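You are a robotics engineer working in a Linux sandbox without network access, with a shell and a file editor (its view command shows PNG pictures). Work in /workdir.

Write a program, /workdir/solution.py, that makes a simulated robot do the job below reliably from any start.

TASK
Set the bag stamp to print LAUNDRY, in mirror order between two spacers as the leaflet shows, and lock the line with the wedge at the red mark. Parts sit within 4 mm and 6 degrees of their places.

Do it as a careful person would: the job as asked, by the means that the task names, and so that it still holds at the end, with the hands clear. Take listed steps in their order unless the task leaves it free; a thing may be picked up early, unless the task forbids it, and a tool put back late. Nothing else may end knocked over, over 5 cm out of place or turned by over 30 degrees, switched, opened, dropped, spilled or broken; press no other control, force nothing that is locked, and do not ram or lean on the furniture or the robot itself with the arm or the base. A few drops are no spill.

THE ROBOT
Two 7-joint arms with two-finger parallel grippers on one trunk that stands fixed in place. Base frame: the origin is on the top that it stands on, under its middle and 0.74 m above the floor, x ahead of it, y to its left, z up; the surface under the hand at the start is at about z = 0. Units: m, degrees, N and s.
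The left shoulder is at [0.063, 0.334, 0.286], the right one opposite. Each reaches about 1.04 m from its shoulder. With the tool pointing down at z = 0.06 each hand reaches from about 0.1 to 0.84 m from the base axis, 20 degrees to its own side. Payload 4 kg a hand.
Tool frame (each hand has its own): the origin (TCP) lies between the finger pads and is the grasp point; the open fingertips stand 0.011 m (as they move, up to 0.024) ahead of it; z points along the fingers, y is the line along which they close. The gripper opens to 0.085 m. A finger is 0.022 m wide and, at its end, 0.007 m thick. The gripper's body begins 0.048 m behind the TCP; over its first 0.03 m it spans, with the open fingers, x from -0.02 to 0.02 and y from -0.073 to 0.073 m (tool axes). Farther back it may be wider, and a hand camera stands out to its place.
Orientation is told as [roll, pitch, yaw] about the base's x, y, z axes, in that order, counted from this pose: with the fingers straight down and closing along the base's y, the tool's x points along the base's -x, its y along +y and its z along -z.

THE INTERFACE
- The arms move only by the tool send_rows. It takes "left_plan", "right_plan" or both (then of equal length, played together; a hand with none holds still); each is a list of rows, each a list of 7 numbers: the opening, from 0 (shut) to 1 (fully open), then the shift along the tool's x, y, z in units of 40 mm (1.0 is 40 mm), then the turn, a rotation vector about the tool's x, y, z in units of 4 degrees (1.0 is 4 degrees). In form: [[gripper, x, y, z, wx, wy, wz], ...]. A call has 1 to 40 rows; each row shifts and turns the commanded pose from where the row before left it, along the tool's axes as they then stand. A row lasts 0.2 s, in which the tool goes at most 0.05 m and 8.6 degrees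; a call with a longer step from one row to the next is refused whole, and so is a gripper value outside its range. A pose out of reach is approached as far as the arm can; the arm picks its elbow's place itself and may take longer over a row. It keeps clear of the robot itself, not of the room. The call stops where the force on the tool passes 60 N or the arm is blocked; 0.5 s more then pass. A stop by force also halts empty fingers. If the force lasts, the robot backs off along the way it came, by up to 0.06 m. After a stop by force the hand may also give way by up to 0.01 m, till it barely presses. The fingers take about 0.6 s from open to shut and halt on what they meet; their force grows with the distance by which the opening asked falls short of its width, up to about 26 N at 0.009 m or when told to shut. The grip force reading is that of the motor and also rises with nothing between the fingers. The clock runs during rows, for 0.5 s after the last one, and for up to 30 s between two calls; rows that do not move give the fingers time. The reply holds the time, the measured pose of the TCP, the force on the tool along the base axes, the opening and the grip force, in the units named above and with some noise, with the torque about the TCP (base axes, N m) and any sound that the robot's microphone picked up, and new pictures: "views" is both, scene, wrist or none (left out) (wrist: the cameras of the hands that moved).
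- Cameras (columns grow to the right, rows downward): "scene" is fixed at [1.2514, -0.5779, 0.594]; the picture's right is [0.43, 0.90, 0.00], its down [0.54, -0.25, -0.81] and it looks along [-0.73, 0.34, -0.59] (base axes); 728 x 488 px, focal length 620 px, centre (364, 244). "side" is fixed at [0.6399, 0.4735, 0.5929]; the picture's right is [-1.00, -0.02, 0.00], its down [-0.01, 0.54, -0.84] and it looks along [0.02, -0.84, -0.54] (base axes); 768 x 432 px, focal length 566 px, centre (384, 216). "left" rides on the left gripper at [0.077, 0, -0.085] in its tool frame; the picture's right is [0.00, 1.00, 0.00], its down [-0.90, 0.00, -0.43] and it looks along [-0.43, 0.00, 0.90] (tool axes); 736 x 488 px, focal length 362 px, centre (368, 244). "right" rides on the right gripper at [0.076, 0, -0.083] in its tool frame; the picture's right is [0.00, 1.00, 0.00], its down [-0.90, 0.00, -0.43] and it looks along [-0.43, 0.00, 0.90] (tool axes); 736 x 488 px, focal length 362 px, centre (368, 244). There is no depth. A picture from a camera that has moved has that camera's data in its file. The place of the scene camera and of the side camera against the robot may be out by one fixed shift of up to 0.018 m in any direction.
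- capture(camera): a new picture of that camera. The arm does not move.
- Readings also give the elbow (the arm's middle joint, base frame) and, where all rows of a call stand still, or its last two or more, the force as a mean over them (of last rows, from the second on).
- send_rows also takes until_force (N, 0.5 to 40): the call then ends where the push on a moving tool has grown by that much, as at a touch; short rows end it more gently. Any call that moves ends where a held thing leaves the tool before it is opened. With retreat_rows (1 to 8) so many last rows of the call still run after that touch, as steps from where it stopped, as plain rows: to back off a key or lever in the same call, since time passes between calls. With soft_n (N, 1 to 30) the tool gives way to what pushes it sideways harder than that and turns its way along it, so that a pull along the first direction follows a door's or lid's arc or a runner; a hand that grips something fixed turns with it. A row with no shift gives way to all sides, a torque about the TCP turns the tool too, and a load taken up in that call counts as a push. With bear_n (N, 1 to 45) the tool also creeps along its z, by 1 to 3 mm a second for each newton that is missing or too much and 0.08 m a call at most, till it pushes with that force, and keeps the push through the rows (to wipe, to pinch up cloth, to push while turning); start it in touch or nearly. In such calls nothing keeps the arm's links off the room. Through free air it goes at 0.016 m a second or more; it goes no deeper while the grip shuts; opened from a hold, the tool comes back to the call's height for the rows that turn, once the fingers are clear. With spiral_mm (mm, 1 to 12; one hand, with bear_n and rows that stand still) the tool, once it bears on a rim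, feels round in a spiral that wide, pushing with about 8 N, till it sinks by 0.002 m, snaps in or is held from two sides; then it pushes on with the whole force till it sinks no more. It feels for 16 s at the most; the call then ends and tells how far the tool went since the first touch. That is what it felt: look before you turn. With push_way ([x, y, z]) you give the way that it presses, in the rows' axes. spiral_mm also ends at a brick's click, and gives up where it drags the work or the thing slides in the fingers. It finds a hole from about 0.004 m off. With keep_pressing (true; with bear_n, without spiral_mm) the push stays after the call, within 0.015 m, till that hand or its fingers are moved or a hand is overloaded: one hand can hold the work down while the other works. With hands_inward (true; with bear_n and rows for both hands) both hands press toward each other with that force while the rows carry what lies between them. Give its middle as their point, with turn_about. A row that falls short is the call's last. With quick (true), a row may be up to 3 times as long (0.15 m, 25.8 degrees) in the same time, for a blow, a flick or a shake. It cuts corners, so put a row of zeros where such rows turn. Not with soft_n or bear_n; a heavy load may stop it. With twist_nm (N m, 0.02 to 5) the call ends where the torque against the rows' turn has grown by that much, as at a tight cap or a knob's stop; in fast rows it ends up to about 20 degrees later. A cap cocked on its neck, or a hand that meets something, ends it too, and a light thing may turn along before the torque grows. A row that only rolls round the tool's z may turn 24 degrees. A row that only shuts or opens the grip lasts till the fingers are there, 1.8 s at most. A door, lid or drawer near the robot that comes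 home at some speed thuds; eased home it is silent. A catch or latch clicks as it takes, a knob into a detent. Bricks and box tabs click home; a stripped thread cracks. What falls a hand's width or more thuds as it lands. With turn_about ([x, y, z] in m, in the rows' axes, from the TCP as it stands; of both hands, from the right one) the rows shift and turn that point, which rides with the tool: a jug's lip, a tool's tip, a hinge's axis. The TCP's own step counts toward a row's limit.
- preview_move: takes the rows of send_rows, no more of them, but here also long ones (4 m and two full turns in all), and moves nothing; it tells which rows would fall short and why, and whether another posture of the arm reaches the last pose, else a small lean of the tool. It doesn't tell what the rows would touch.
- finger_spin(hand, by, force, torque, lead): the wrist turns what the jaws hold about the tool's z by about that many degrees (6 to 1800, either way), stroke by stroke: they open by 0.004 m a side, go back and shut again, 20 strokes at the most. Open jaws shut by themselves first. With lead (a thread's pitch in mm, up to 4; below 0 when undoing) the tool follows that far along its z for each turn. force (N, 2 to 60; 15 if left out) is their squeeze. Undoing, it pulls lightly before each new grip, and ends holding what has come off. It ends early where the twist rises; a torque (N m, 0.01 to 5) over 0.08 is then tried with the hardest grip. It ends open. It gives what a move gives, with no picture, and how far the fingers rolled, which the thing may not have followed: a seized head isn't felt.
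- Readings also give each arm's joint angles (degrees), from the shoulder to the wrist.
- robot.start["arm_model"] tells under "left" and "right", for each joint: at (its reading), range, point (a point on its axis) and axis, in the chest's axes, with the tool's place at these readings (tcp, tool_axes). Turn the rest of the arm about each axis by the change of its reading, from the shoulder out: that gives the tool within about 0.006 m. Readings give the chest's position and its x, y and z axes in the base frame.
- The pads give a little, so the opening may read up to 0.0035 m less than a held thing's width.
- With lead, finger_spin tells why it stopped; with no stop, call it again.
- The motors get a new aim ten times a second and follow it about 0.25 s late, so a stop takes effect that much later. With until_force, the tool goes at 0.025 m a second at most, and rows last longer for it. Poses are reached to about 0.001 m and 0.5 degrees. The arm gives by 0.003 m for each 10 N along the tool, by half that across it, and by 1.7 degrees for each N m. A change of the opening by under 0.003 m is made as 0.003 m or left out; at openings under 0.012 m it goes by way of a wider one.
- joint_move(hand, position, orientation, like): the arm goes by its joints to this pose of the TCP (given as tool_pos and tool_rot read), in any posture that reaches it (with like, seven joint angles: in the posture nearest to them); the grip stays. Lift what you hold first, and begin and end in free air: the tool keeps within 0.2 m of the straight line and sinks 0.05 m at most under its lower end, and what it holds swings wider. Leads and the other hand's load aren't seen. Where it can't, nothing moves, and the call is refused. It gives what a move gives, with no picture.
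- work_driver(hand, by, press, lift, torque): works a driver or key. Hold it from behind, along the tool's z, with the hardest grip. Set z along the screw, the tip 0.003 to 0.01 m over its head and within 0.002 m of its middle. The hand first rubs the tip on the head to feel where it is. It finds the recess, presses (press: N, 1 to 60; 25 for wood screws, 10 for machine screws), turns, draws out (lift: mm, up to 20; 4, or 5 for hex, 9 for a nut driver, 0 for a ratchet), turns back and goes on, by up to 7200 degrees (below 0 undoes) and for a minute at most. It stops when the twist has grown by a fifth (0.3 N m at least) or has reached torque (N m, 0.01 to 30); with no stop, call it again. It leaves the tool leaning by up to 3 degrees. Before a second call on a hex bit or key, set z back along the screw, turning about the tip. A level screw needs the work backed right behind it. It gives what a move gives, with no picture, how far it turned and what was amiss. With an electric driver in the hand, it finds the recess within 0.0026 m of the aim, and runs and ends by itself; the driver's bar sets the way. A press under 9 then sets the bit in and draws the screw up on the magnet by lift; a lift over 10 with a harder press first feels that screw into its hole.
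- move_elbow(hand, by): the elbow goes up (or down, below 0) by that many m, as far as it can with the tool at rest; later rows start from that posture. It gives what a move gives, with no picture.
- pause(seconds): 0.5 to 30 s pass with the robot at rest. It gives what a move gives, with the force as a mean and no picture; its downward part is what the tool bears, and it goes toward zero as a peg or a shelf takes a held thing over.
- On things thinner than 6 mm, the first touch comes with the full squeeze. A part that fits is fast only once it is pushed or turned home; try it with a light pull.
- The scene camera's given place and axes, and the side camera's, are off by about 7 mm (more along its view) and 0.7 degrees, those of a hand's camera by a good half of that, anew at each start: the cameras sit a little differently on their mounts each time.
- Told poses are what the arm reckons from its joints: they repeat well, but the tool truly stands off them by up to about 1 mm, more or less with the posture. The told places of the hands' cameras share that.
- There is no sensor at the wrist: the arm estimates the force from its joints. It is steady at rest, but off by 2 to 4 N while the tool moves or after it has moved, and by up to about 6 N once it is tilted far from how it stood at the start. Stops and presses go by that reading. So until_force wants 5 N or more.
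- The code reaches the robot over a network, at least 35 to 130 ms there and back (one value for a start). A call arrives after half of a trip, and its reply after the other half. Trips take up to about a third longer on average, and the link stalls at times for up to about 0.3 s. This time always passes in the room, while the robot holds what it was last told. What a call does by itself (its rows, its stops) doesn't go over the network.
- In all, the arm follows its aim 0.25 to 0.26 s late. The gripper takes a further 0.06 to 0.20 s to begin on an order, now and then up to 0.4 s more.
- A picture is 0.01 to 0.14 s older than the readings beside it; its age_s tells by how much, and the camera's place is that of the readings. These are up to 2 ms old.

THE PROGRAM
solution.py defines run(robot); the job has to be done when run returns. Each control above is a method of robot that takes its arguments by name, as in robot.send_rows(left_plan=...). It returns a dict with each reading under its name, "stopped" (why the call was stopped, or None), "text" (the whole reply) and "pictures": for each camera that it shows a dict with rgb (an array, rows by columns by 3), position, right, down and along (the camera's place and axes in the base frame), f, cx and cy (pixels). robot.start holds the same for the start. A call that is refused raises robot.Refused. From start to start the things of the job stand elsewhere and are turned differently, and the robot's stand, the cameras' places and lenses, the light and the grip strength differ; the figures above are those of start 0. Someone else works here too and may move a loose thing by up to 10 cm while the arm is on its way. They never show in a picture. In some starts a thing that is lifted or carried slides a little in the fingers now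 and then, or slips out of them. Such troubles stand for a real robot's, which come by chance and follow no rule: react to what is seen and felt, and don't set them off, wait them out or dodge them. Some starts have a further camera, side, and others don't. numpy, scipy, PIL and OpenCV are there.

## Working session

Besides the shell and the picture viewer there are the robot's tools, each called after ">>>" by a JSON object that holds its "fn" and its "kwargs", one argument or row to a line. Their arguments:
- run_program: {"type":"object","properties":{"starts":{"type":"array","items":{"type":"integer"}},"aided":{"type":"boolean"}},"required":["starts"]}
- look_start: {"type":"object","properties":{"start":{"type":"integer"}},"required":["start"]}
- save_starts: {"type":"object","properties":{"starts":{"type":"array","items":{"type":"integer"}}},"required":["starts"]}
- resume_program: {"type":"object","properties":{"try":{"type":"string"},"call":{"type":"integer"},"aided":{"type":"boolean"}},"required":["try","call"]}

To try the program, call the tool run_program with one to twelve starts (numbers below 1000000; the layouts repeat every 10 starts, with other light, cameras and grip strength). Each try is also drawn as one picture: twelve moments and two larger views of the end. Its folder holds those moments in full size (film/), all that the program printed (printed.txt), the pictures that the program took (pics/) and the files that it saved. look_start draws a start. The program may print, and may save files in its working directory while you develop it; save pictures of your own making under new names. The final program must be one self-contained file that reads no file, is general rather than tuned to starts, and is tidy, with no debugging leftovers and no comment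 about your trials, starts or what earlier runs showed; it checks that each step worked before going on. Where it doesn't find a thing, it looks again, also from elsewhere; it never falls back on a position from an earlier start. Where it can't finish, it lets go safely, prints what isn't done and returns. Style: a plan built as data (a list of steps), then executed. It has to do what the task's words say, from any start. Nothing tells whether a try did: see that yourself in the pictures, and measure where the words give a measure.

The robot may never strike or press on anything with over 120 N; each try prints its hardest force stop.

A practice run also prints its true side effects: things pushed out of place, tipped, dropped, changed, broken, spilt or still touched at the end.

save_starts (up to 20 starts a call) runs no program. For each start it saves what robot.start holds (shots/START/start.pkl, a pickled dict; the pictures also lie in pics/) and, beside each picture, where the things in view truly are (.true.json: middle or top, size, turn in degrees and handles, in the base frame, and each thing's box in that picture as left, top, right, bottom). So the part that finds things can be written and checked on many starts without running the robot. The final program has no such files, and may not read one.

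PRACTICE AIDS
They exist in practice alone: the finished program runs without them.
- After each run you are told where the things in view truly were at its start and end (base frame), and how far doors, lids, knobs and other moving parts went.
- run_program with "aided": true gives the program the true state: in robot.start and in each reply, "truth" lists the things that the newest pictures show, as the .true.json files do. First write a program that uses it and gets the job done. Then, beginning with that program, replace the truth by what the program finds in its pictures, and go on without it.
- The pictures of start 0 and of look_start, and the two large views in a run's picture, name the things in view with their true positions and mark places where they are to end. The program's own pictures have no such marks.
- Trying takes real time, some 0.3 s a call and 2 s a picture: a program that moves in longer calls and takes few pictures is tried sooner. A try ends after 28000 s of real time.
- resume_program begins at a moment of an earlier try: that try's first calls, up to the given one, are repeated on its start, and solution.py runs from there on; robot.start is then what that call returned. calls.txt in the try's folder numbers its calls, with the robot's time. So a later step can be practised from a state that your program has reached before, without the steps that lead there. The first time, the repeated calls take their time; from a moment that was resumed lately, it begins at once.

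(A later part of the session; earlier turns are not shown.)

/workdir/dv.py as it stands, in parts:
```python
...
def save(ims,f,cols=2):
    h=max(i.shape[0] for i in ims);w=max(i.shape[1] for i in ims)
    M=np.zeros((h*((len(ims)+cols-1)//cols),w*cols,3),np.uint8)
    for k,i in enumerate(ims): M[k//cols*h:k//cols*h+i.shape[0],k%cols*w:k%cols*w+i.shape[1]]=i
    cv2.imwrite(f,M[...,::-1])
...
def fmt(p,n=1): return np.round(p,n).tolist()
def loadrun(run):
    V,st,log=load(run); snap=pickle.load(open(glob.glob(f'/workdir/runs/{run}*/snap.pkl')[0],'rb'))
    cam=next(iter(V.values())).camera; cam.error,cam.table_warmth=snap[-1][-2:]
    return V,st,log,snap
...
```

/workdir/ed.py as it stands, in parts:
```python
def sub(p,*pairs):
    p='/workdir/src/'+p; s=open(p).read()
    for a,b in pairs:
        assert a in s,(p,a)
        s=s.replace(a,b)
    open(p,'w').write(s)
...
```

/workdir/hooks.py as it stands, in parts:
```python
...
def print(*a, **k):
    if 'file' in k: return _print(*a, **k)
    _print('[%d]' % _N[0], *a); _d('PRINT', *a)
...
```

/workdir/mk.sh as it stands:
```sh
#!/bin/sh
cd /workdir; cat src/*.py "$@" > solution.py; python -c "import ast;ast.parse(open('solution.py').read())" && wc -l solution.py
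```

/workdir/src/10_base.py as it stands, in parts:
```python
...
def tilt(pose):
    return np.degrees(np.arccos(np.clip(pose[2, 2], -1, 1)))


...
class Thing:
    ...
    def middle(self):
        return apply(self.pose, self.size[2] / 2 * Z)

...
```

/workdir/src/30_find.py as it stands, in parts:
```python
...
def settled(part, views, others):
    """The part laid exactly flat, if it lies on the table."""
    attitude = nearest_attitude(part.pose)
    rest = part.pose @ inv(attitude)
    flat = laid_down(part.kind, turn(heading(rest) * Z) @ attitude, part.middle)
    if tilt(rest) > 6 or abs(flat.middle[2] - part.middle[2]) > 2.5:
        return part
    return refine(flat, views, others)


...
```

```bash
cd /workdir && cat > /tmp/a.py <<'EOF'
import sys; sys.path.insert(0,'/workdir')
from dv import *
V,st,log,snap=loadrun('021_start145')
for n in list(range(149,182))+list(range(418,426)):
    name,kw,r=log[n-1]
    if 't' in r: print(n,name,{k:(len(v) if 'plan' in k else v) for k,v in kw.items()},fmt(1000*np.array(r['right_tool_pos'])),r['right_tool_rot'],r['right_grip_width'],r['right_contact_force'],fmt(r['right_joint angles'],0),(r['stopped'] or '')[:150] if n in(156,423) else '')
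ks=[146,155,162,421]
for k in (155,162):
    print([ (t['name'],t['centre'],t['tilt']) for t in V[k].truth if 'y block' in t['name']])
save([V[k].rgb for k in ks],'v/a.png')
EOF
python /tmp/a.py; sed -n '/^\[17[0-9]\]/,/^\[21[0-9]\]/p' runs/021_start145/dbg.txt | cut -c1-200
```

```text
149 send_rows {'right_plan': 1} [626.1, -212.7, 29.0] [0.0, -50.1, -44.5] 0.0248 [2.3, -1.5, -1.3] [39.0, 57.0, 6.0, 98.0, 75.0, 46.0, 34.0] 
150 send_rows {'right_plan': 5} [626.0, -212.6, 85.6] [0.0, -50.0, -44.5] 0.0248 [0.0, 0.0, -5.1] [38.0, 50.0, 4.0, 98.0, 71.0, 49.0, 42.0] 
151 send_rows {'right_plan': 8} [631.5, -225.2, 86.4] [21.2, 2.7, -76.6] 0.0248 [-0.3, -0.8, -2.0] [-10.0, 43.0, -29.0, 99.0, 38.0, 24.0, 63.0] 
152 send_rows {'right_plan': 6} [635.1, -236.7, 86.0] [0.2, 40.2, -101.1] 0.0248 [0.5, 1.3, -0.7] [-39.0, 66.0, -56.0, 84.0, 14.0, 43.0, 78.0] 
153 move_elbow {'hand': 'right', 'by': np.float64(0.07905761934318072)} [635.2, -236.5, 86.1] [-0.3, 39.9, -101.3] 0.0248 [0.6, -1.5, -1.8] [-22.0, 54.0, -20.0, 84.0, -33.0, 48.0, 112.0] 
154 send_rows {'right_plan': 1} [635.1, -236.4, 85.8] [-0.3, 40.0, -101.4] 0.0248 [0.6, -1.5, -1.8] [-22.0, 54.0, -20.0, 84.0, -33.0, 48.0, 112.0] 
156 send_rows {'right_plan': 14, 'until_force': 6.0} [635.5, -236.2, 47.6] [-0.3, 40.0, -101.4] 0.0248 [-1.0, -0.6, 0.7] [-22.0, 58.0, -21.0, 84.0, -33.0, 45.0, 114.0] stopped in row 12 (right hand): the force on the tool changed by as much as was asked; the commanded pose now lies on the row's line, as far along as 
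157 send_rows {'right_plan': 5} [634.7, -236.4, 104.8] [-0.3, 39.9, -101.3] 0.0248 [0.7, -0.2, -2.7] [-22.0, 52.0, -21.0, 84.0, -32.0, 50.0, 110.0] 
158 send_rows {'right_plan': 12} [605.9, -348.3, 94.1] [3.0, 15.8, -178.4] 0.0248 [1.3, 0.0, -3.8] [16.0, 38.0, 26.0, 102.0, -29.0, 29.0, 27.0] 
159 send_rows {'right_plan': 9} [583.3, -433.1, 85.7] [-0.3, 40.1, 122.7] 0.0248 [0.8, 1.0, -4.8] [46.0, 56.0, 60.0, 113.0, -44.0, 14.0, -26.0] 
160 move_elbow {'hand': 'right', 'by': np.float64(0.07928477125566905)} [582.5, -433.2, 85.8] [-0.1, 40.1, 122.8] 0.0248 [2.0, -0.4, -4.4] [27.0, 43.0, 27.0, 113.0, 62.0, 20.0, -124.0] 
161 send_rows {'right_plan': 1} [582.5, -433.1, 85.7] [-0.1, 40.1, 122.8] 0.0248 [2.1, -0.4, -4.4] [27.0, 43.0, 27.0, 113.0, 62.0, 20.0, -124.0] 
163 send_rows {'right_plan': 14, 'until_force': 6.0} [582.7, -433.8, 47.7] [-0.1, 40.1, 122.9] 0.0248 [1.6, -1.5, -2.5] [31.0, 50.0, 33.0, 113.0, 65.0, 14.0, -132.0] 
164 send_rows {'right_plan': 5} [582.6, -433.7, 104.7] [-0.2, 40.0, 122.7] 0.0248 [0.9, -0.7, -5.1] [26.0, 40.0, 26.0, 112.0, 59.0, 23.0, -120.0] 
165 send_rows {'right_plan': 6} [632.2, -531.8, 86.1] [0.1, 39.9, 114.7] 0.0248 [0.5, -1.1, -3.4] [10.0, 47.0, 19.0, 98.0, 52.0, 27.0, -109.0] 
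166 send_rows {'right_plan': 1} [631.7, -531.9, 86.2] [0.1, 39.9, 114.7] 0.0248 [1.0, -1.3, -4.2] [10.0, 47.0, 19.0, 98.0, 52.0, 27.0, -109.0] 
168 send_rows {'right_plan': 14, 'until_force': 6.0} [632.1, -533.0, 47.8] [0.1, 40.0, 114.7] 0.0248 [1.9, -0.4, -1.4] [12.0, 52.0, 23.0, 98.0, 54.0, 22.0, -114.0] 
169 send_rows {'right_plan': 5} [632.2, -532.2, 104.7] [0.1, 39.9, 114.7] 0.0248 [2.0, -0.8, -6.4] [9.0, 45.0, 19.0, 98.0, 50.0, 29.0, -106.0] 
170 send_rows {'right_plan': 6} [686.9, -427.7, 86.1] [0.1, 40.0, 125.3] 0.0248 [2.3, -0.6, -2.1] [16.0, 49.0, 15.0, 92.0, 52.0, 31.0, -106.0] 
171 send_rows {'right_plan': 1} [686.7, -428.2, 86.3] [0.1, 40.0, 125.2] 0.0248 [2.3, -0.6, -2.2] [16.0, 49.0, 15.0, 92.0, 52.0, 31.0, -106.0] 
173 send_rows {'right_plan': 14, 'until_force': 6.0} [687.8, -427.8, 47.8] [0.1, 40.0, 125.2] 0.0248 [1.6, -1.1, -1.5] [18.0, 54.0, 18.0, 92.0, 53.0, 26.0, -110.0] 
174 send_rows {'right_plan': 34, 'until_force': 6.0} [687.9, -428.1, 47.8] [0.1, 40.0, 125.2] 0.0248 [2.7, -1.2, -1.8] [18.0, 54.0, 18.0, 92.0, 53.0, 26.0, -110.0] 
175 send_rows {'right_plan': 1} [687.9, -428.2, 47.7] [0.1, 40.0, 125.2] 0.0317 [2.7, -1.3, -2.3] [18.0, 54.0, 18.0, 92.0, 53.0, 26.0, -110.0] 
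176 send_rows {'right_plan': 3} [686.9, -428.4, 90.8] [0.0, 40.0, 125.1] 0.0317 [2.9, -0.1, -6.2] [17.0, 48.0, 16.0, 92.0, 50.0, 31.0, -105.0] 
177 send_rows {'right_plan': 12} [658.0, -461.4, 129.3] [0.1, -0.1, 48.3] 0.0848 [3.0, 1.1, -4.1] [-13.0, 50.0, -1.0, 62.0, 1.0, 68.0, -120.0] 
178 send_rows {'right_plan': 1} [657.8, -461.6, 130.2] [0.0, 0.0, 48.4] 0.0848 [2.1, 0.0, -4.1] [-13.0, 50.0, -1.0, 62.0, 1.0, 68.0, -120.0] 
180 send_rows {'right_plan': 12} [718.6, -461.2, 129.5] [0.2, -0.1, 133.6] 0.0848 [0.4, 1.0, -0.7] [-16.0, 61.0, -18.0, 40.0, 16.0, 80.0, -41.0] 
181 send_rows {'right_plan': 1} [718.7, -461.5, 130.1] [0.1, -0.1, 133.4] 0.0848 [0.6, 0.6, -0.6] [-17.0, 61.0, -18.0, 40.0, 16.0, 80.0, -42.0] 
418 send_rows {'right_plan': 12} [638.5, -420.0, 96.8] [5.0, -2.8, -116.2] 0.0248 [1.4, -0.2, -1.3] [-18.0, 48.0, -21.0, 77.0, 24.0, 56.0, 54.0] 
419 send_rows {'right_plan': 9} [753.0, -494.0, 71.6] [0.1, -10.1, -55.5] 0.0248 [0.2, -1.5, -4.2] [-20.0, 66.0, -31.0, 45.0, 38.0, 69.0, 120.0] 
420 send_rows {'right_plan': 1} [752.9, -493.9, 71.7] [0.1, -10.1, -55.5] 0.0248 [0.2, -1.6, -4.3] [-20.0, 66.0, -31.0, 45.0, 38.0, 69.0, 120.0] 
422 send_rows {'right_plan': 1} [752.2, -494.8, 62.2] [0.1, -10.1, -55.0] 0.0248 [1.7, 0.5, -3.8] [-20.0, 67.0, -30.0, 46.0, 38.0, 68.0, 120.0] 
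423 send_rows {'right_plan': 9, 'until_force': 6.0} [752.0, -495.1, 44.4] [0.2, -10.1, -55.0] 0.0248 [1.7, -0.9, -3.0] [-20.0, 68.0, -30.0, 47.0, 38.0, 66.0, 119.0] stopped in row 7 (right hand): the force on the tool changed by as much as was asked; the commanded pose now lies on the row's line, as far along as t
424 send_rows {'right_plan': 1} [752.2, -494.5, 44.4] [-0.1, -9.9, -55.0] 0.0288 [0.4, -1.1, -2.6] [-20.0, 68.0, -30.0, 46.0, 38.0, 66.0, 119.0] 
425 send_rows {'right_plan': 3} [752.0, -494.2, 84.9] [-0.1, -9.9, -55.0] 0.0288 [0.7, -0.3, -1.9] [-20.0, 65.0, -30.0, 44.0, 37.0, 71.0, 121.0] 
[('letter y block', [0.638, -0.222, 0.07], 0)]
[('letter y block', [0.594, -0.45, 0.051], 0)]
[173] stop stopped in row 13 (right hand): the force on the tool changed by as mu
[173] FEEL [9.2, -1.0, -11.1, -0.1, 0.0, -0.0] [1.6, -1.1, -1.5]
[174] stop stopped in row 4 (right hand): the force on the tool changed by as muc
[174] FEEL [43.3, 0.2, -51.1, 0.0, 0.0, -0.0] [2.7, -1.2, -1.8]
[187] elbow 0.046 0.5151 -> 0.5531 j3 -50.2 -> -23.9 tool [-0.5, 0.0, -0.5] dt 1.7
[189] TAKE 4 missing [] new [('Y', [700.0, -446.0, 13.0], 0, 0.98, 'TRUE-est [-0.0, 0.6, 0.5] tilt 0/0')] cpu 1
[201] TAKE 4 missing [] new [] cpu 0
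[204] confirm chase True [-0.3, 0.1, -0.0, 0.0, -0.0, 0.0] 0.88 
[204] seated 1 of 1 spacer [0.3, 0.3, -0.3, -0.6] 0.97 1.00
[204] PICK Y [700.0, -446.0, 13.0] tilt 0 cost 1 lean 0 w 30 None [82.0, -0.0, 63.0, 47.0]
[208] confirm Y True [0.1, 0.2, -0.0, 0.0, -0.0, -0.2] 0.98 TRUE-est [-0.1, 0.9, 0.5] tilt 0/0
[210] feel [0.6, 0.1, 0.3, 0.1, -0.1, 0.3] [1.7, -0.4, -1.3]
```

View /workdir/v/a.png

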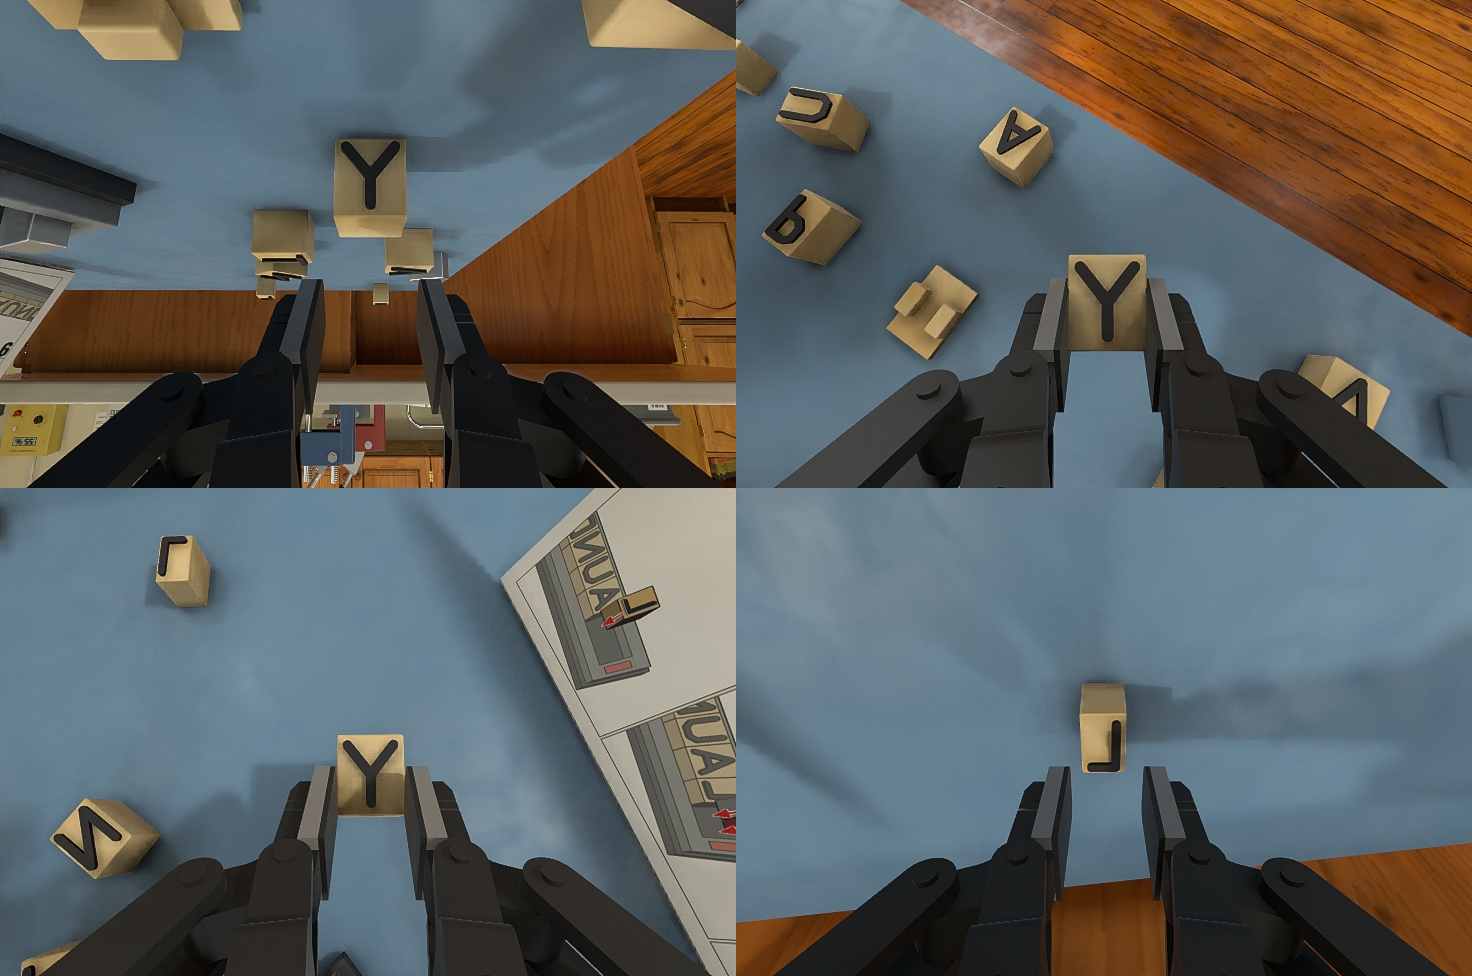

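```bash
cd /workdir && cat > /tmp/e.py <<'EOF'
import sys; sys.path.insert(0,'/workdir')
from ed import *
sub('30_find.py',("if tilt(rest) > 6 or abs(flat.middle[2] - part.middle[2]) > 2.5:","if tilt(rest) > 12 or abs(flat.middle[2] - part.middle[2]) > 3.5:"))
EOF
python /tmp/e.py && cat tn.sh t_m.py | head -70; ls cs | wc -l
```

```text
#!/bin/sh
export OMP_NUM_THREADS=1 OPENBLAS_NUM_THREADS=1; cd /workdir; python -c "import dv"
timeout 570 python t_n.py 0 "$@" > o1.txt 2>&1 & sleep 2; timeout 568 python t_n.py 1 "$@" > o2.txt 2>&1; wait
cat o1.txt o2.txt | grep -c " ok "; cat o1.txt o2.txt | grep -v " ok " | sort; cat o1.txt o2.txt | grep -E "ev0.[56]" | sort -u -k1,2
from cases import *
import time,sys
rng=np.random.default_rng(0)
def oracle(k,t,vs,s):
    g=[]
    for i in range(6000):
        R=frame(rotation=Rotation.random(random_state=rng).as_matrix())
        if abs(tilt(R)-t['tilt'])<10:
            p=Thing(k,R); p.pose=shift(*truemid(t)-mid(p))@R; g.append(p)
    if t['tilt']<3: g=[laid_down(k,turn(t['yaw']*Z),truemid(t),1000*t['foot_top_z'][0])]
    f=[refine(p,vs,s.things,ANYHOW/3,reaches=(8,5,3,2)) for p in g[:150]]
    return max(f,key=lambda p:shape_support(p,vs,s.things)-np.linalg.norm(truemid(t)-mid(p))/20)
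out=[]; known={}
allc=list(cases(sys.argv[1]))
for name,k,vs,s,centre,radius,t in allc:
    key=(name[:7],k,tuple(t['centre']))
    near=[q for q in known if q[:2]==key[:2] and np.abs(np.array(q[2])-key[2]).max()<.0015]
    new=not near
    if new: known[key]=oracle(k,t,vs,s)
    out.append((name,k,vs,s,centre,radius,t,known[near[0] if near else key],new))
res=[]
for name,k,vs,s,centre,radius,t,p,new in out:
    if not new: continue
    s.loose=s.loose+[o[7] for o in out if o[0]==name and o[7] is not p]
    for v in vs:
        for a in ('image','tint','unblocked'): v.__dict__.pop(a,None)
    res.append((name,k,vs,s,centre,radius,t,p))
    print(name,k,t['tilt'],round(tilt(p.pose)),fmt(truemid(t)-mid(p)),'ev %.2f edge %.2f face %.2f'%(evidence(p,vs,s.things),edge_support(p,vs,s.things),face_support(p,vs,s.things)))
    for v in vs:
        for a in ('image','tint','unblocked'): v.__dict__.pop(a,None)
    pickle.dump(res.pop(),open('cs/%s_%s_%d.pkl'%(name,k,t['tilt']),'wb'))
158
```

```bash
cd /workdir && ls cs > /tmp/before.txt; (timeout 500 python t_m.py 021 2>&1 | tail -30); ls cs | wc -l; ls cs | grep -v -x -F -f /tmp/before.txt | head -3; cat t_n.py
```

```text
021_137@329 L 90 90 [-0.1, 0.5, 0.2] ev 0.95 edge 0.99 face 0.95
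021_137@359 L 0 0 [1.0, 0.0, 0.6] ev 0.97 edge 1.00 face 0.97
021_137@407 spacer 90 90 [0.8, -0.1, 0.5] ev 0.88 edge 0.88 face 1.00
021_137@438 spacer 90 89 [0.4, 0.3, 0.5] ev 0.85 edge 0.85 face 1.00
021_137@467 spacer 180 179 [1.0, -0.0, 0.6] ev 0.87 edge 0.87 face 1.00
021_139@241 L 90 90 [0.2, 0.3, -0.4] ev 0.90 edge 1.00 face 0.90
021_139@271 L 90 90 [0.4, 0.2, -0.3] ev 0.88 edge 0.97 face 0.91
021_139@302 L 0 0 [0.2, 0.4, 0.6] ev 0.94 edge 1.00 face 0.95
021_139@350 spacer 90 91 [0.8, -0.2, -0.2] ev 0.82 edge 0.82 face 1.00
021_139@382 spacer 180 180 [0.8, -0.2, 0.4] ev 0.77 edge 0.77 face 1.00
021_139@431 wedge 90 89 [0.8, 0.7, -0.3] ev 0.90 edge 0.90 face 1.00
021_139@460 wedge 90 90 [0.4, -0.1, 0.2] ev 1.00 edge 1.00 face 1.00
021_139@489 wedge 0 0 [0.6, 0.0, -0.2] ev 1.00 edge 1.00 face 1.00
021_145@83 Y 90 90 [0.0, 0.4, 0.5] ev 0.70 edge 0.99 face 0.70
021_145@116 Y 90 90 [0.4, 0.4, 0.0] ev 0.92 edge 0.98 face 0.93
021_145@143 Y 90 90 [-0.3, 0.6, -0.0] ev 0.94 edge 0.97 face 0.96
021_145@189 Y 0 0 [0.0, 0.7, 0.3] ev 0.98 edge 1.00 face 0.98
021_145@252 R 90 89 [-0.1, 0.5, 0.2] ev 0.66 edge 0.84 face 0.79
021_145@282 R 90 90 [0.2, 0.1, -0.2] ev 0.89 edge 0.95 face 0.93
021_145@312 R 0 0 [-0.1, 0.1, 0.6] ev 0.98 edge 1.00 face 0.98
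021_145@437 L 0 0 [0.3, 0.2, 0.4] ev 0.98 edge 1.00 face 0.98
021_145@499 spacer 0 1 [0.6, 0.8, 0.4] ev 0.86 edge 0.86 face 1.00
021_145@556 spacer 0 0 [-0.4, 0.1, 0.1] ev 0.89 edge 0.89 face 1.00
021_145@568 R 0 2 [0.9, 0.0, 0.6] ev 0.86 edge 0.88 face 0.97
021_145@568 D 0 1 [0.2, -0.0, 0.6] ev 0.94 edge 0.97 face 0.97
021_145@568 N 0 2 [-0.3, 0.7, 0.7] ev 0.94 edge 0.96 face 0.97
021_145@568 U 0 0 [0.7, -0.1, 0.6] ev 0.92 edge 0.94 face 0.97
021_145@568 A 0 2 [0.9, 0.1, 0.6] ev 0.94 edge 0.96 face 0.98
021_145@568 L 0 1 [0.7, -0.0, 0.6] ev 0.92 edge 0.94 face 0.98
021_145@620 wedge 0 1 [0.1, 0.4, -0.0] ev 0.93 edge 0.93 face 1.00
213
021_132@213_N_0.pkl
021_132@259_U_0.pkl
021_132@284_U_0.pkl
from cases import *
import time,sys
import re
for f in [f for f in sorted(glob.glob('cs/*.pkl')) if re.search(sys.argv[2],f)][int(sys.argv[1])::2]:
  name,k,vs,s,centre,radius,t,p=pickle.load(open(f,'rb'))
  for rep in range(int(sys.argv[3]) if len(sys.argv)>3 else 1):
    t0=time.process_time(); o=s.things
    q=s.search(k,vs,centre,radius)
    if q is None: print(name[2:],k,t['tilt'],'NONE',flush=True); continue
    d=np.linalg.norm(q.middle-p.middle); zz=q.pose[:3,2]@p.pose[:3,2]
    ok=d<1.5 and (zz>.99 or k=='spacer' and zz<-.99)
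    print(name[2:],k,t['tilt'],'ok' if ok else 'BAD','d%.1f zz%.2f ev%.2f t%.0f'%(d,zz,evidence(q,vs,o),time.process_time()-t0),flush=True)
```

```bash
cd /workdir && sed -n '/^\[52[0-9]\]/,/^\[60[0-9]\]/p' runs/021_start145/dbg.txt | cut -c1-260; ./tn.sh "cs/021_1(32|36|37|39|45@[0-4])" 1
```

```text
[521] confirm spacer True [-0.4, -0.3, -0.0, -0.0, -0.0, -0.3] 0.93 TRUE-est [0.6, 0.9, 0.0] tilt 0/0
[523] feel [0.1, 0.3, 0.7, -0.0, 0.2, 0.1] [0.2, -0.1, -1.4]
[524] joints [-9.0, 39.0, 5.0, 110.0, -6.0, 32.0, -40.0] w 30.1
[526] INJECT chase belief 89
[528] hold spacer [-0.0, 0.1, -0.0, 0.0, -0.0, -0.1] 0.95 0.95 TRUE-est [-0.1, -0.8, -0.2] tilt 0/0 -> TRUE-est [-0.1, -0.9, -0.2] tilt 0/0
[528] CONFIRM chase False [0.0, 0.0, 0.0, 0.0, 0.0, 0.0] 0.01 
[528] PRINT Looking again: the chase is not where it was.
[541] feel [0.2, 0.3, 0.3, -0.1, -0.3, -0.1] [1.6, -1.0, -0.5]
[542] feel [0.4, -0.1, -3.2, 0.1, -0.1, -0.1] [-0.4, -2.5, 3.7]
[556] TAKE 4 missing [] new [('spacer', [512.0, -62.0, 11.0], 0, 0.91, 'TRUE-est [-0.5, 0.2, 0.0] tilt 0/0')] cpu 1
[568] CONFIRM chase False [0.0, 0.0, 0.0, 0.0, 0.0, 0.0] 0.04 
[568] TAKE 4 missing [] new [] cpu 2
[571] confirm chase True [0.0, -0.2, 0.0, 0.0, -0.0, -0.0] 0.92 
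[571] seated 8 of 8 L [0.3, 0.1, -0.1, -0.1] 1.00 0.99
[571] PICK spacer [512.0, -62.0, 11.0] tilt 0 cost 0 lean 0 w 30 None [210.0, 0.0, 43.0, -46.0]
[574] confirm spacer True [-0.3, 0.1, -0.0, -0.0, -0.0, 0.2] 0.91 TRUE-est [-0.7, 0.3, 0.0] tilt 0/0
[576] feel [-0.0, 0.2, 0.5, -0.1, -0.0, 0.2] [1.7, 0.2, 0.6]
[577] joints [25.0, 47.0, -9.0, 90.0, 10.0, 44.0, -54.0] w 30.1
[581] hold spacer [0.2, 0.0, -0.0, -0.0, -0.0, 0.0] 0.98 0.98 TRUE-est [-0.2, -1.0, -0.3] tilt 0/0 -> TRUE-est [0.0, -1.0, -0.3] tilt 0/0
[581] confirm chase True [-0.0, 0.6, -0.0, 0.0, 0.0, 0.0] 1.0 
[582] feel [0.0, 0.2, 0.4, -0.1, 0.2, -0.3] [1.5, 0.5, -1.4]
[584] hold spacer [-0.1, -0.2, 0.0, -0.0, -0.0, 0.1] 1.0 1.0 TRUE-est [0.3, -0.6, -0.4] tilt 0/0 -> TRUE-est [0.2, -0.5, -0.4] tilt 0/0
[584] confirm chase True [-0.2, -0.3, -0.0, 0.0, 0.0, 0.0] 1.0 
[585] feel [0.7, -0.2, 0.2, -0.2, -0.3, 0.2] [1.8, 0.2, -1.5]
[586] feel [0.4, -0.1, 0.2, -0.2, -0.3, 0.2] [0.1, 1.7, -1.1]
[587] stop stopped in row 4 (right hand): the force on the tool changed by as muc
[587] feel [-0.1, 0.0, -2.1, -0.1, -0.1, 0.1] [0.2, 1.0, -0.3]
[592] confirm chase True [-0.1, -0.3, -0.0, 0.0, 0.0, 0.0] 0.93 
[592] SEATED 8 of 9 spacer [-0.2, 0.2, 0.1, -0.0] 1.00 1.00
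[595] seated 9 of 9 spacer [0.1, 0.3, -0.1, -0.1] 0.96 1.00; Y [0.0, -0.3, 0.1, -0.0] 1.00 0.98; R [-0.1, -0.3, -0.0, 0.1] 1.00 0.98; D [-0.1, -0.3, 0.0, -0.1] 1.00 0.98; N [-0.0, -0.1, -0.2, -0.2] 1.00 0.98; U [0.0, -0.1, -0.1, -0.0] 1.00 0.98; A [0.1, 0.2, -
[595] PICK wedge [326.0, -245.0, 12.0] tilt 0 cost 4 lean 0 w 30 None [456.0, 0.0, 12.0, 39.0]
[599] confirm wedge True [-0.1, 0.5, -0.0, 0.0, -0.0, 0.0] 1.0 TRUE-est [-0.2, 0.2, -0.0] tilt 0/0
[601] feel [-0.3, -1.0, 0.9, 0.1, -0.1, 0.0] [1.7, 0.0, -2.9]
46
1_136@139 D 90 ok d0.2 zz1.00 ev0.66 t18
1_145@252 R 90 ok d0.2 zz1.00 ev0.58 t19
```

```bash
cd /workdir; cat xp_pull.py | head -40; grep -h -B3 -A3 "FEEL \[.*-1[45]\.[0-9], " runs/020_start13[67]/dbg.txt | cut -c1-200; ls runs | head -30
```

```text
# ======== experiment: press hard, then pull lightly
def _lock(self):
    arm = self.arm
    self.set_parts(len(LINE))
    top = self.stock.line[-1].pose @ shift(z=HEIGHT["wedge"] + tip_length(0))
    tool = min((top @ turn(yaw * Z) @ POINTING_DOWN for yaw in (0, 180)), key=lambda pose: arm.strain(pose) + len(arm.way(arm.aim, pose)))
    arm.asked = 0.0
    arm.travel(shift(z=25) @ tool)
    arm.feel(shift(z=-2) @ tool, pace=2); _d('Z', arm.position[2] - tool[2, 3])
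    for n in (10, 25, 45):
        r = arm.robot.send_rows(right_plan=[arm.row()] * 10, bear_n=n); arm.read(r); arm.aim = arm.pose
        _d('BEAR', n, arm.position[2] - tool[2, 3], r['right_contact_force'], r['text'].split('\n')[-2:])
    arm.travel(shift(z=25) @ tool)
    self.check_line(len(LINE))
    w = self.stock.line[-1]; g = shift(7.5, 0, 13 + tip_length(30))
    tool = min((w.pose @ g @ turn(yaw * Z) @ POINTING_DOWN for yaw in (0, 180)), key=arm.strain)
    arm.asked = 37; arm.travel(shift(z=25) @ tool); arm.feel(tool); arm.grip(20); _d('W', arm.opening)
    for k in range(5):
        arm.rise(1.5); r = arm.robot.pause(seconds=0.5); _d('PULL', arm.position[2] - tool[2, 3], r['right_contact_force'])
    v = arm.look(); _d('WEDGE', _true('wedge', w.middle))
    arm.feel(shift(z=-2) @ tool, pace=1); arm.grip(37); arm.rise(40)
    self.check_line(len(LINE), True)
PLAN[-1] = ("lock the line", _lock, ())
[266] seated 10 of 10 wedge [1.1, 0.3, 0.1, 0.0] 1.00 1.00
[268] feel [-0.2, -0.2, -1.7, -0.3, 0.0, -0.2] [0.9, -0.6, 1.3]
[269] stop stopped in row 13 (right hand): the force on the tool changed by as mu
[269] FEEL [0.1, -0.1, -14.7, 0.3, -0.0, -0.2] [0.2, 0.3, 1.0]
[273] confirm chase True [-0.3, 0.1, 0.0, 0.0, -0.0, -0.0] 0.95 
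[273] seated 10 of 10 wedge [1.1, 0.3, 0.0, -0.1] 1.00 1.00
[277] seated 10 of 10 spacer [-0.1, 0.3, -0.5, -0.2] 1.00 1.00; Y [0.0, 0.2, -0.2, 0.0] 1.00 0.98; R [-0.1, 0.3, -0.1, 0.2] 1.00 0.97; D [-0.2, 0.2, -0.3, 0.0] 1.00 0.98; N [0.2, 0.3, -0.3, 0.0] 1.00 
--
[261] seated 10 of 10 wedge [0.5, -0.2, -0.2, -0.1] 1.00 1.00
[263] feel [0.4, -0.0, -1.7, -0.1, 0.1, 0.0] [-1.2, -2.4, 1.9]
[264] stop stopped in row 12 (right hand): the force on the tool changed by as mu
[264] FEEL [0.4, -0.0, -14.7, -0.2, 0.0, 0.0] [-3.0, -1.9, 0.4]
[268] confirm chase True [0.1, -0.0, -0.0, 0.0, 0.0, -0.0] 0.96 
[268] seated 10 of 10 wedge [0.6, -0.2, -0.1, 0.1] 1.00 1.00
[272] seated 10 of 10 spacer [0.9, 0.4, -0.2, 0.0] 1.00 1.00; Y [0.8, -0.3, 0.1, -0.0] 0.99 0.98; R [0.5, 0.1, 0.1, 0.2] 1.00 0.97; D [0.6, 0.3, 0.1, -0.0] 1.00 0.98; N [0.3, 0.2, 0.1, -0.1] 1.00 0.97
002_start1
003_start1
004_start9
005_start19
006_start0
006_start11
006_start15
006_start2
006_start3
006_start4
006_start5
006_start6
006_start7
006_start8
007_start100
008_start101
008_start105
008_start108
009_start105
009_start109
010_start102
010_start103
010_start104
010_start106
010_start107
010_start110
011_start111
011_start112
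011_start113
011_start114
```

```bash
cd /workdir && grep -l -E "BEAR|PULL" runs/*/dbg.txt; grep -h -E "BEAR|PULL|WEDGE| Z | W " runs/*/dbg.txt | cut -c1-330 | head -30; python - <<'EOF'
import sys; sys.path.insert(0,'/workdir')
from dv import *
V,st,log,snap=loadrun('020_start137')
k=max(V); 
for t in V[k].truth:
    if 'wedge' in t['name'] or 'letter l' in t['name']: print(t)
EOF
```

```text
runs/009_start105/dbg.txt
runs/009_start109/dbg.txt
[347] Z -0.553298930788543
[348] BEAR 10 -0.553298930788543 [-3.5, 0.2, 11.4] ['chest position: [-0.0, -0.0, 0.2859]', 'chest axes: [[1.0, 0.0, 0.0001], [0.0, 1.0, -0.0001], [-0.0001, 0.0001, 1.0]]']
[349] BEAR 25 -0.6532989307885444 [-6.0, -0.3, 24.3] ['chest position: [-0.0001, 0.0001, 0.2859]', 'chest axes: [[1.0, 0.0, 0.0003], [0.0, 1.0, -0.0002], [-0.0003, 0.0002, 1.0]]']
[350] BEAR 45 -0.8532989307885472 [-9.8, -0.9, 44.8] ['chest position: [-0.0001, 0.0001, 0.2859]', 'chest axes: [[1.0, 0.0, 0.0006], [0.0, 1.0, -0.0004], [-0.0006, 0.0004, 1.0]]']
[371] Z -0.6532858846888132
[372] BEAR 10 -0.6532858846888132 [-1.7, -0.2, 8.2] ['chest position: [-0.0, -0.0, 0.2859]', 'chest axes: [[1.0, 0.0, 0.0001], [0.0, 1.0, -0.0001], [-0.0001, 0.0001, 1.0]]']
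[373] BEAR 25 -0.853285884688816 [-5.4, -0.7, 26.4] ['chest position: [-0.0001, 0.0001, 0.2859]', 'chest axes: [[1.0, 0.0, 0.0003], [0.0, 1.0, -0.0003], [-0.0003, 0.0003, 1.0]]']
[374] BEAR 45 -0.9532858846888104 [-8.9, -1.4, 44.5] ['chest position: [-0.0001, 0.0001, 0.2859]', 'chest axes: [[1.0, 0.0, 0.0006], [0.0, 1.0, -0.0004], [-0.0006, 0.0004, 1.0]]']
[394] Z -0.6532936919842598
[395] BEAR 10 -0.7532936919842612 [-2.0, -1.2, 10.5] ['chest position: [-0.0, -0.0, 0.2859]', 'chest axes: [[1.0, 0.0, 0.0001], [0.0, 1.0, -0.0001], [-0.0001, 0.0001, 1.0]]']
[396] BEAR 25 -0.8532936919842626 [-4.5, -1.6, 24.0] ['chest position: [-0.0001, 0.0001, 0.2859]', 'chest axes: [[1.0, 0.0, 0.0003], [0.0, 1.0, -0.0002], [-0.0003, 0.0002, 1.0]]']
[397] BEAR 45 -0.953293691984257 [-8.3, -2.1, 45.4] ['chest position: [-0.0001, 0.0001, 0.2859]', 'chest axes: [[1.0, 0.0, 0.0006], [0.0, 1.0, -0.0004], [-0.0006, 0.0004, 1.0]]']
[417] Z -0.7532679455710323
[418] BEAR 10 -0.8532679455710337 [-4.0, -0.5, 10.4] ['chest position: [-0.0, -0.0, 0.2859]', 'chest axes: [[1.0, 0.0, 0.0001], [0.0, 1.0, -0.0001], [-0.0001, 0.0001, 1.0]]']
[419] BEAR 25 -0.953267945571028 [-7.2, -0.9, 26.0] ['chest position: [-0.0001, 0.0001, 0.2859]', 'chest axes: [[1.0, 0.0, 0.0003], [0.0, 1.0, -0.0003], [-0.0003, 0.0003, 1.0]]']
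[420] BEAR 45 -1.0532679455710294 [-10.7, -1.5, 44.1] ['chest position: [-0.0001, 0.0001, 0.2859]', 'chest axes: [[1.0, 0.0, 0.0006], [0.0, 1.0, -0.0004], [-0.0006, 0.0004, 1.0]]']
[440] Z -0.5532812619456067
[441] BEAR 10 -0.5532812619456067 [-3.4, 0.3, 9.5] ['chest position: [-0.0, -0.0, 0.2859]', 'chest axes: [[1.0, 0.0, 0.0001], [0.0, 1.0, -0.0001], [-0.0001, 0.0001, 1.0]]']
[442] BEAR 25 -0.6532812619456081 [-6.2, -0.1, 23.0] ['chest position: [-0.0001, 0.0001, 0.2859]', 'chest axes: [[1.0, 0.0, 0.0003], [0.0, 1.0, -0.0002], [-0.0003, 0.0002, 1.0]]']
[443] BEAR 45 -0.7532812619456095 [-10.5, -0.6, 47.1] ['chest position: [-0.0001, 0.0001, 0.2859]', 'chest axes: [[1.0, 0.0, 0.0006], [0.0, 1.0, -0.0004], [-0.0006, 0.0004, 1.0]]']
[463] Z -0.6532572669245909
[464] BEAR 10 -0.7532572669245923 [-2.3, 1.0, 9.0] ['chest position: [-0.0, -0.0, 0.2859]', 'chest axes: [[1.0, 0.0, 0.0001], [0.0, 1.0, -0.0001], [-0.0001, 0.0001, 1.0]]']
[465] BEAR 25 -0.8532572669245937 [-5.4, 0.5, 24.4] ['chest position: [-0.0001, 0.0001, 0.2859]', 'chest axes: [[1.0, 0.0, 0.0003], [0.0, 1.0, -0.0002], [-0.0003, 0.0002, 1.0]]']
[466] BEAR 45 -0.953257266924588 [-9.3, -0.1, 44.8] ['chest position: [-0.0001, 0.0001, 0.2859]', 'chest axes: [[1.0, 0.0, 0.0006], [0.0, 1.0, -0.0004], [-0.0006, 0.0004, 1.0]]']
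[486] Z -0.7532641140375276
[487] BEAR 10 -0.7532641140375276 [-2.5, 0.9, 11.7] ['chest position: [-0.0, -0.0, 0.2859]', 'chest axes: [[1.0, 0.0, 0.0001], [0.0, 1.0, -0.0001], [-0.0001, 0.0001, 1.0]]']
[488] BEAR 25 -0.853264114037529 [-5.0, 0.5, 25.2] ['chest position: [-0.0001, 0.0001, 0.2859]', 'chest axes: [[1.0, 0.0, 0.0003], [0.0, 1.0, -0.0002], [-0.0003, 0.0002, 1.0]]']
[489] BEAR 45 -0.9532641140375233 [-8.3, -0.3, 44.3] ['chest position: [-0.0001, 0.0001, 0.2859]', 'chest axes: [[1.0, 0.0, 0.0006], [0.0, 1.0, -0.0004], [-0.0006, 0.0004, 1.0]]']
[509] Z -0.6532238379640489
[510] BEAR 10 -0.6532238379640489 [-3.1, -0.4, 9.6] ['chest position: [-0.0, -0.0, 0.2859]', 'chest axes: [[1.0, 0.0, 0.0001], [0.0, 1.0, -0.0001], [-0.0001, 0.0001, 1.0]]']
{'name': 'letter l block', 'centre': [0.455, -0.297, 0.024], 'size': [0.018, 0.03, 0.027], 'yaw': 146.0, 'tilt': 0, 'foot_top_z': [0.01, 0.037]}
{'name': 'locking wedge', 'centre': [0.43, -0.281, 0.022], 'size': [0.01, 0.03, 0.024], 'yaw': 146.0, 'tilt': 0, 'foot_top_z': [0.01, 0.034]}
```

```bash
cd /workdir && ./mk.sh && awk 'length > 100' solution.py | wc -l && grep -n -E "open\(|truth|pickle|debug|TODO|trial" solution.py; cp solution.py good_v2.py
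```

```text
1771 solution.py
0
```

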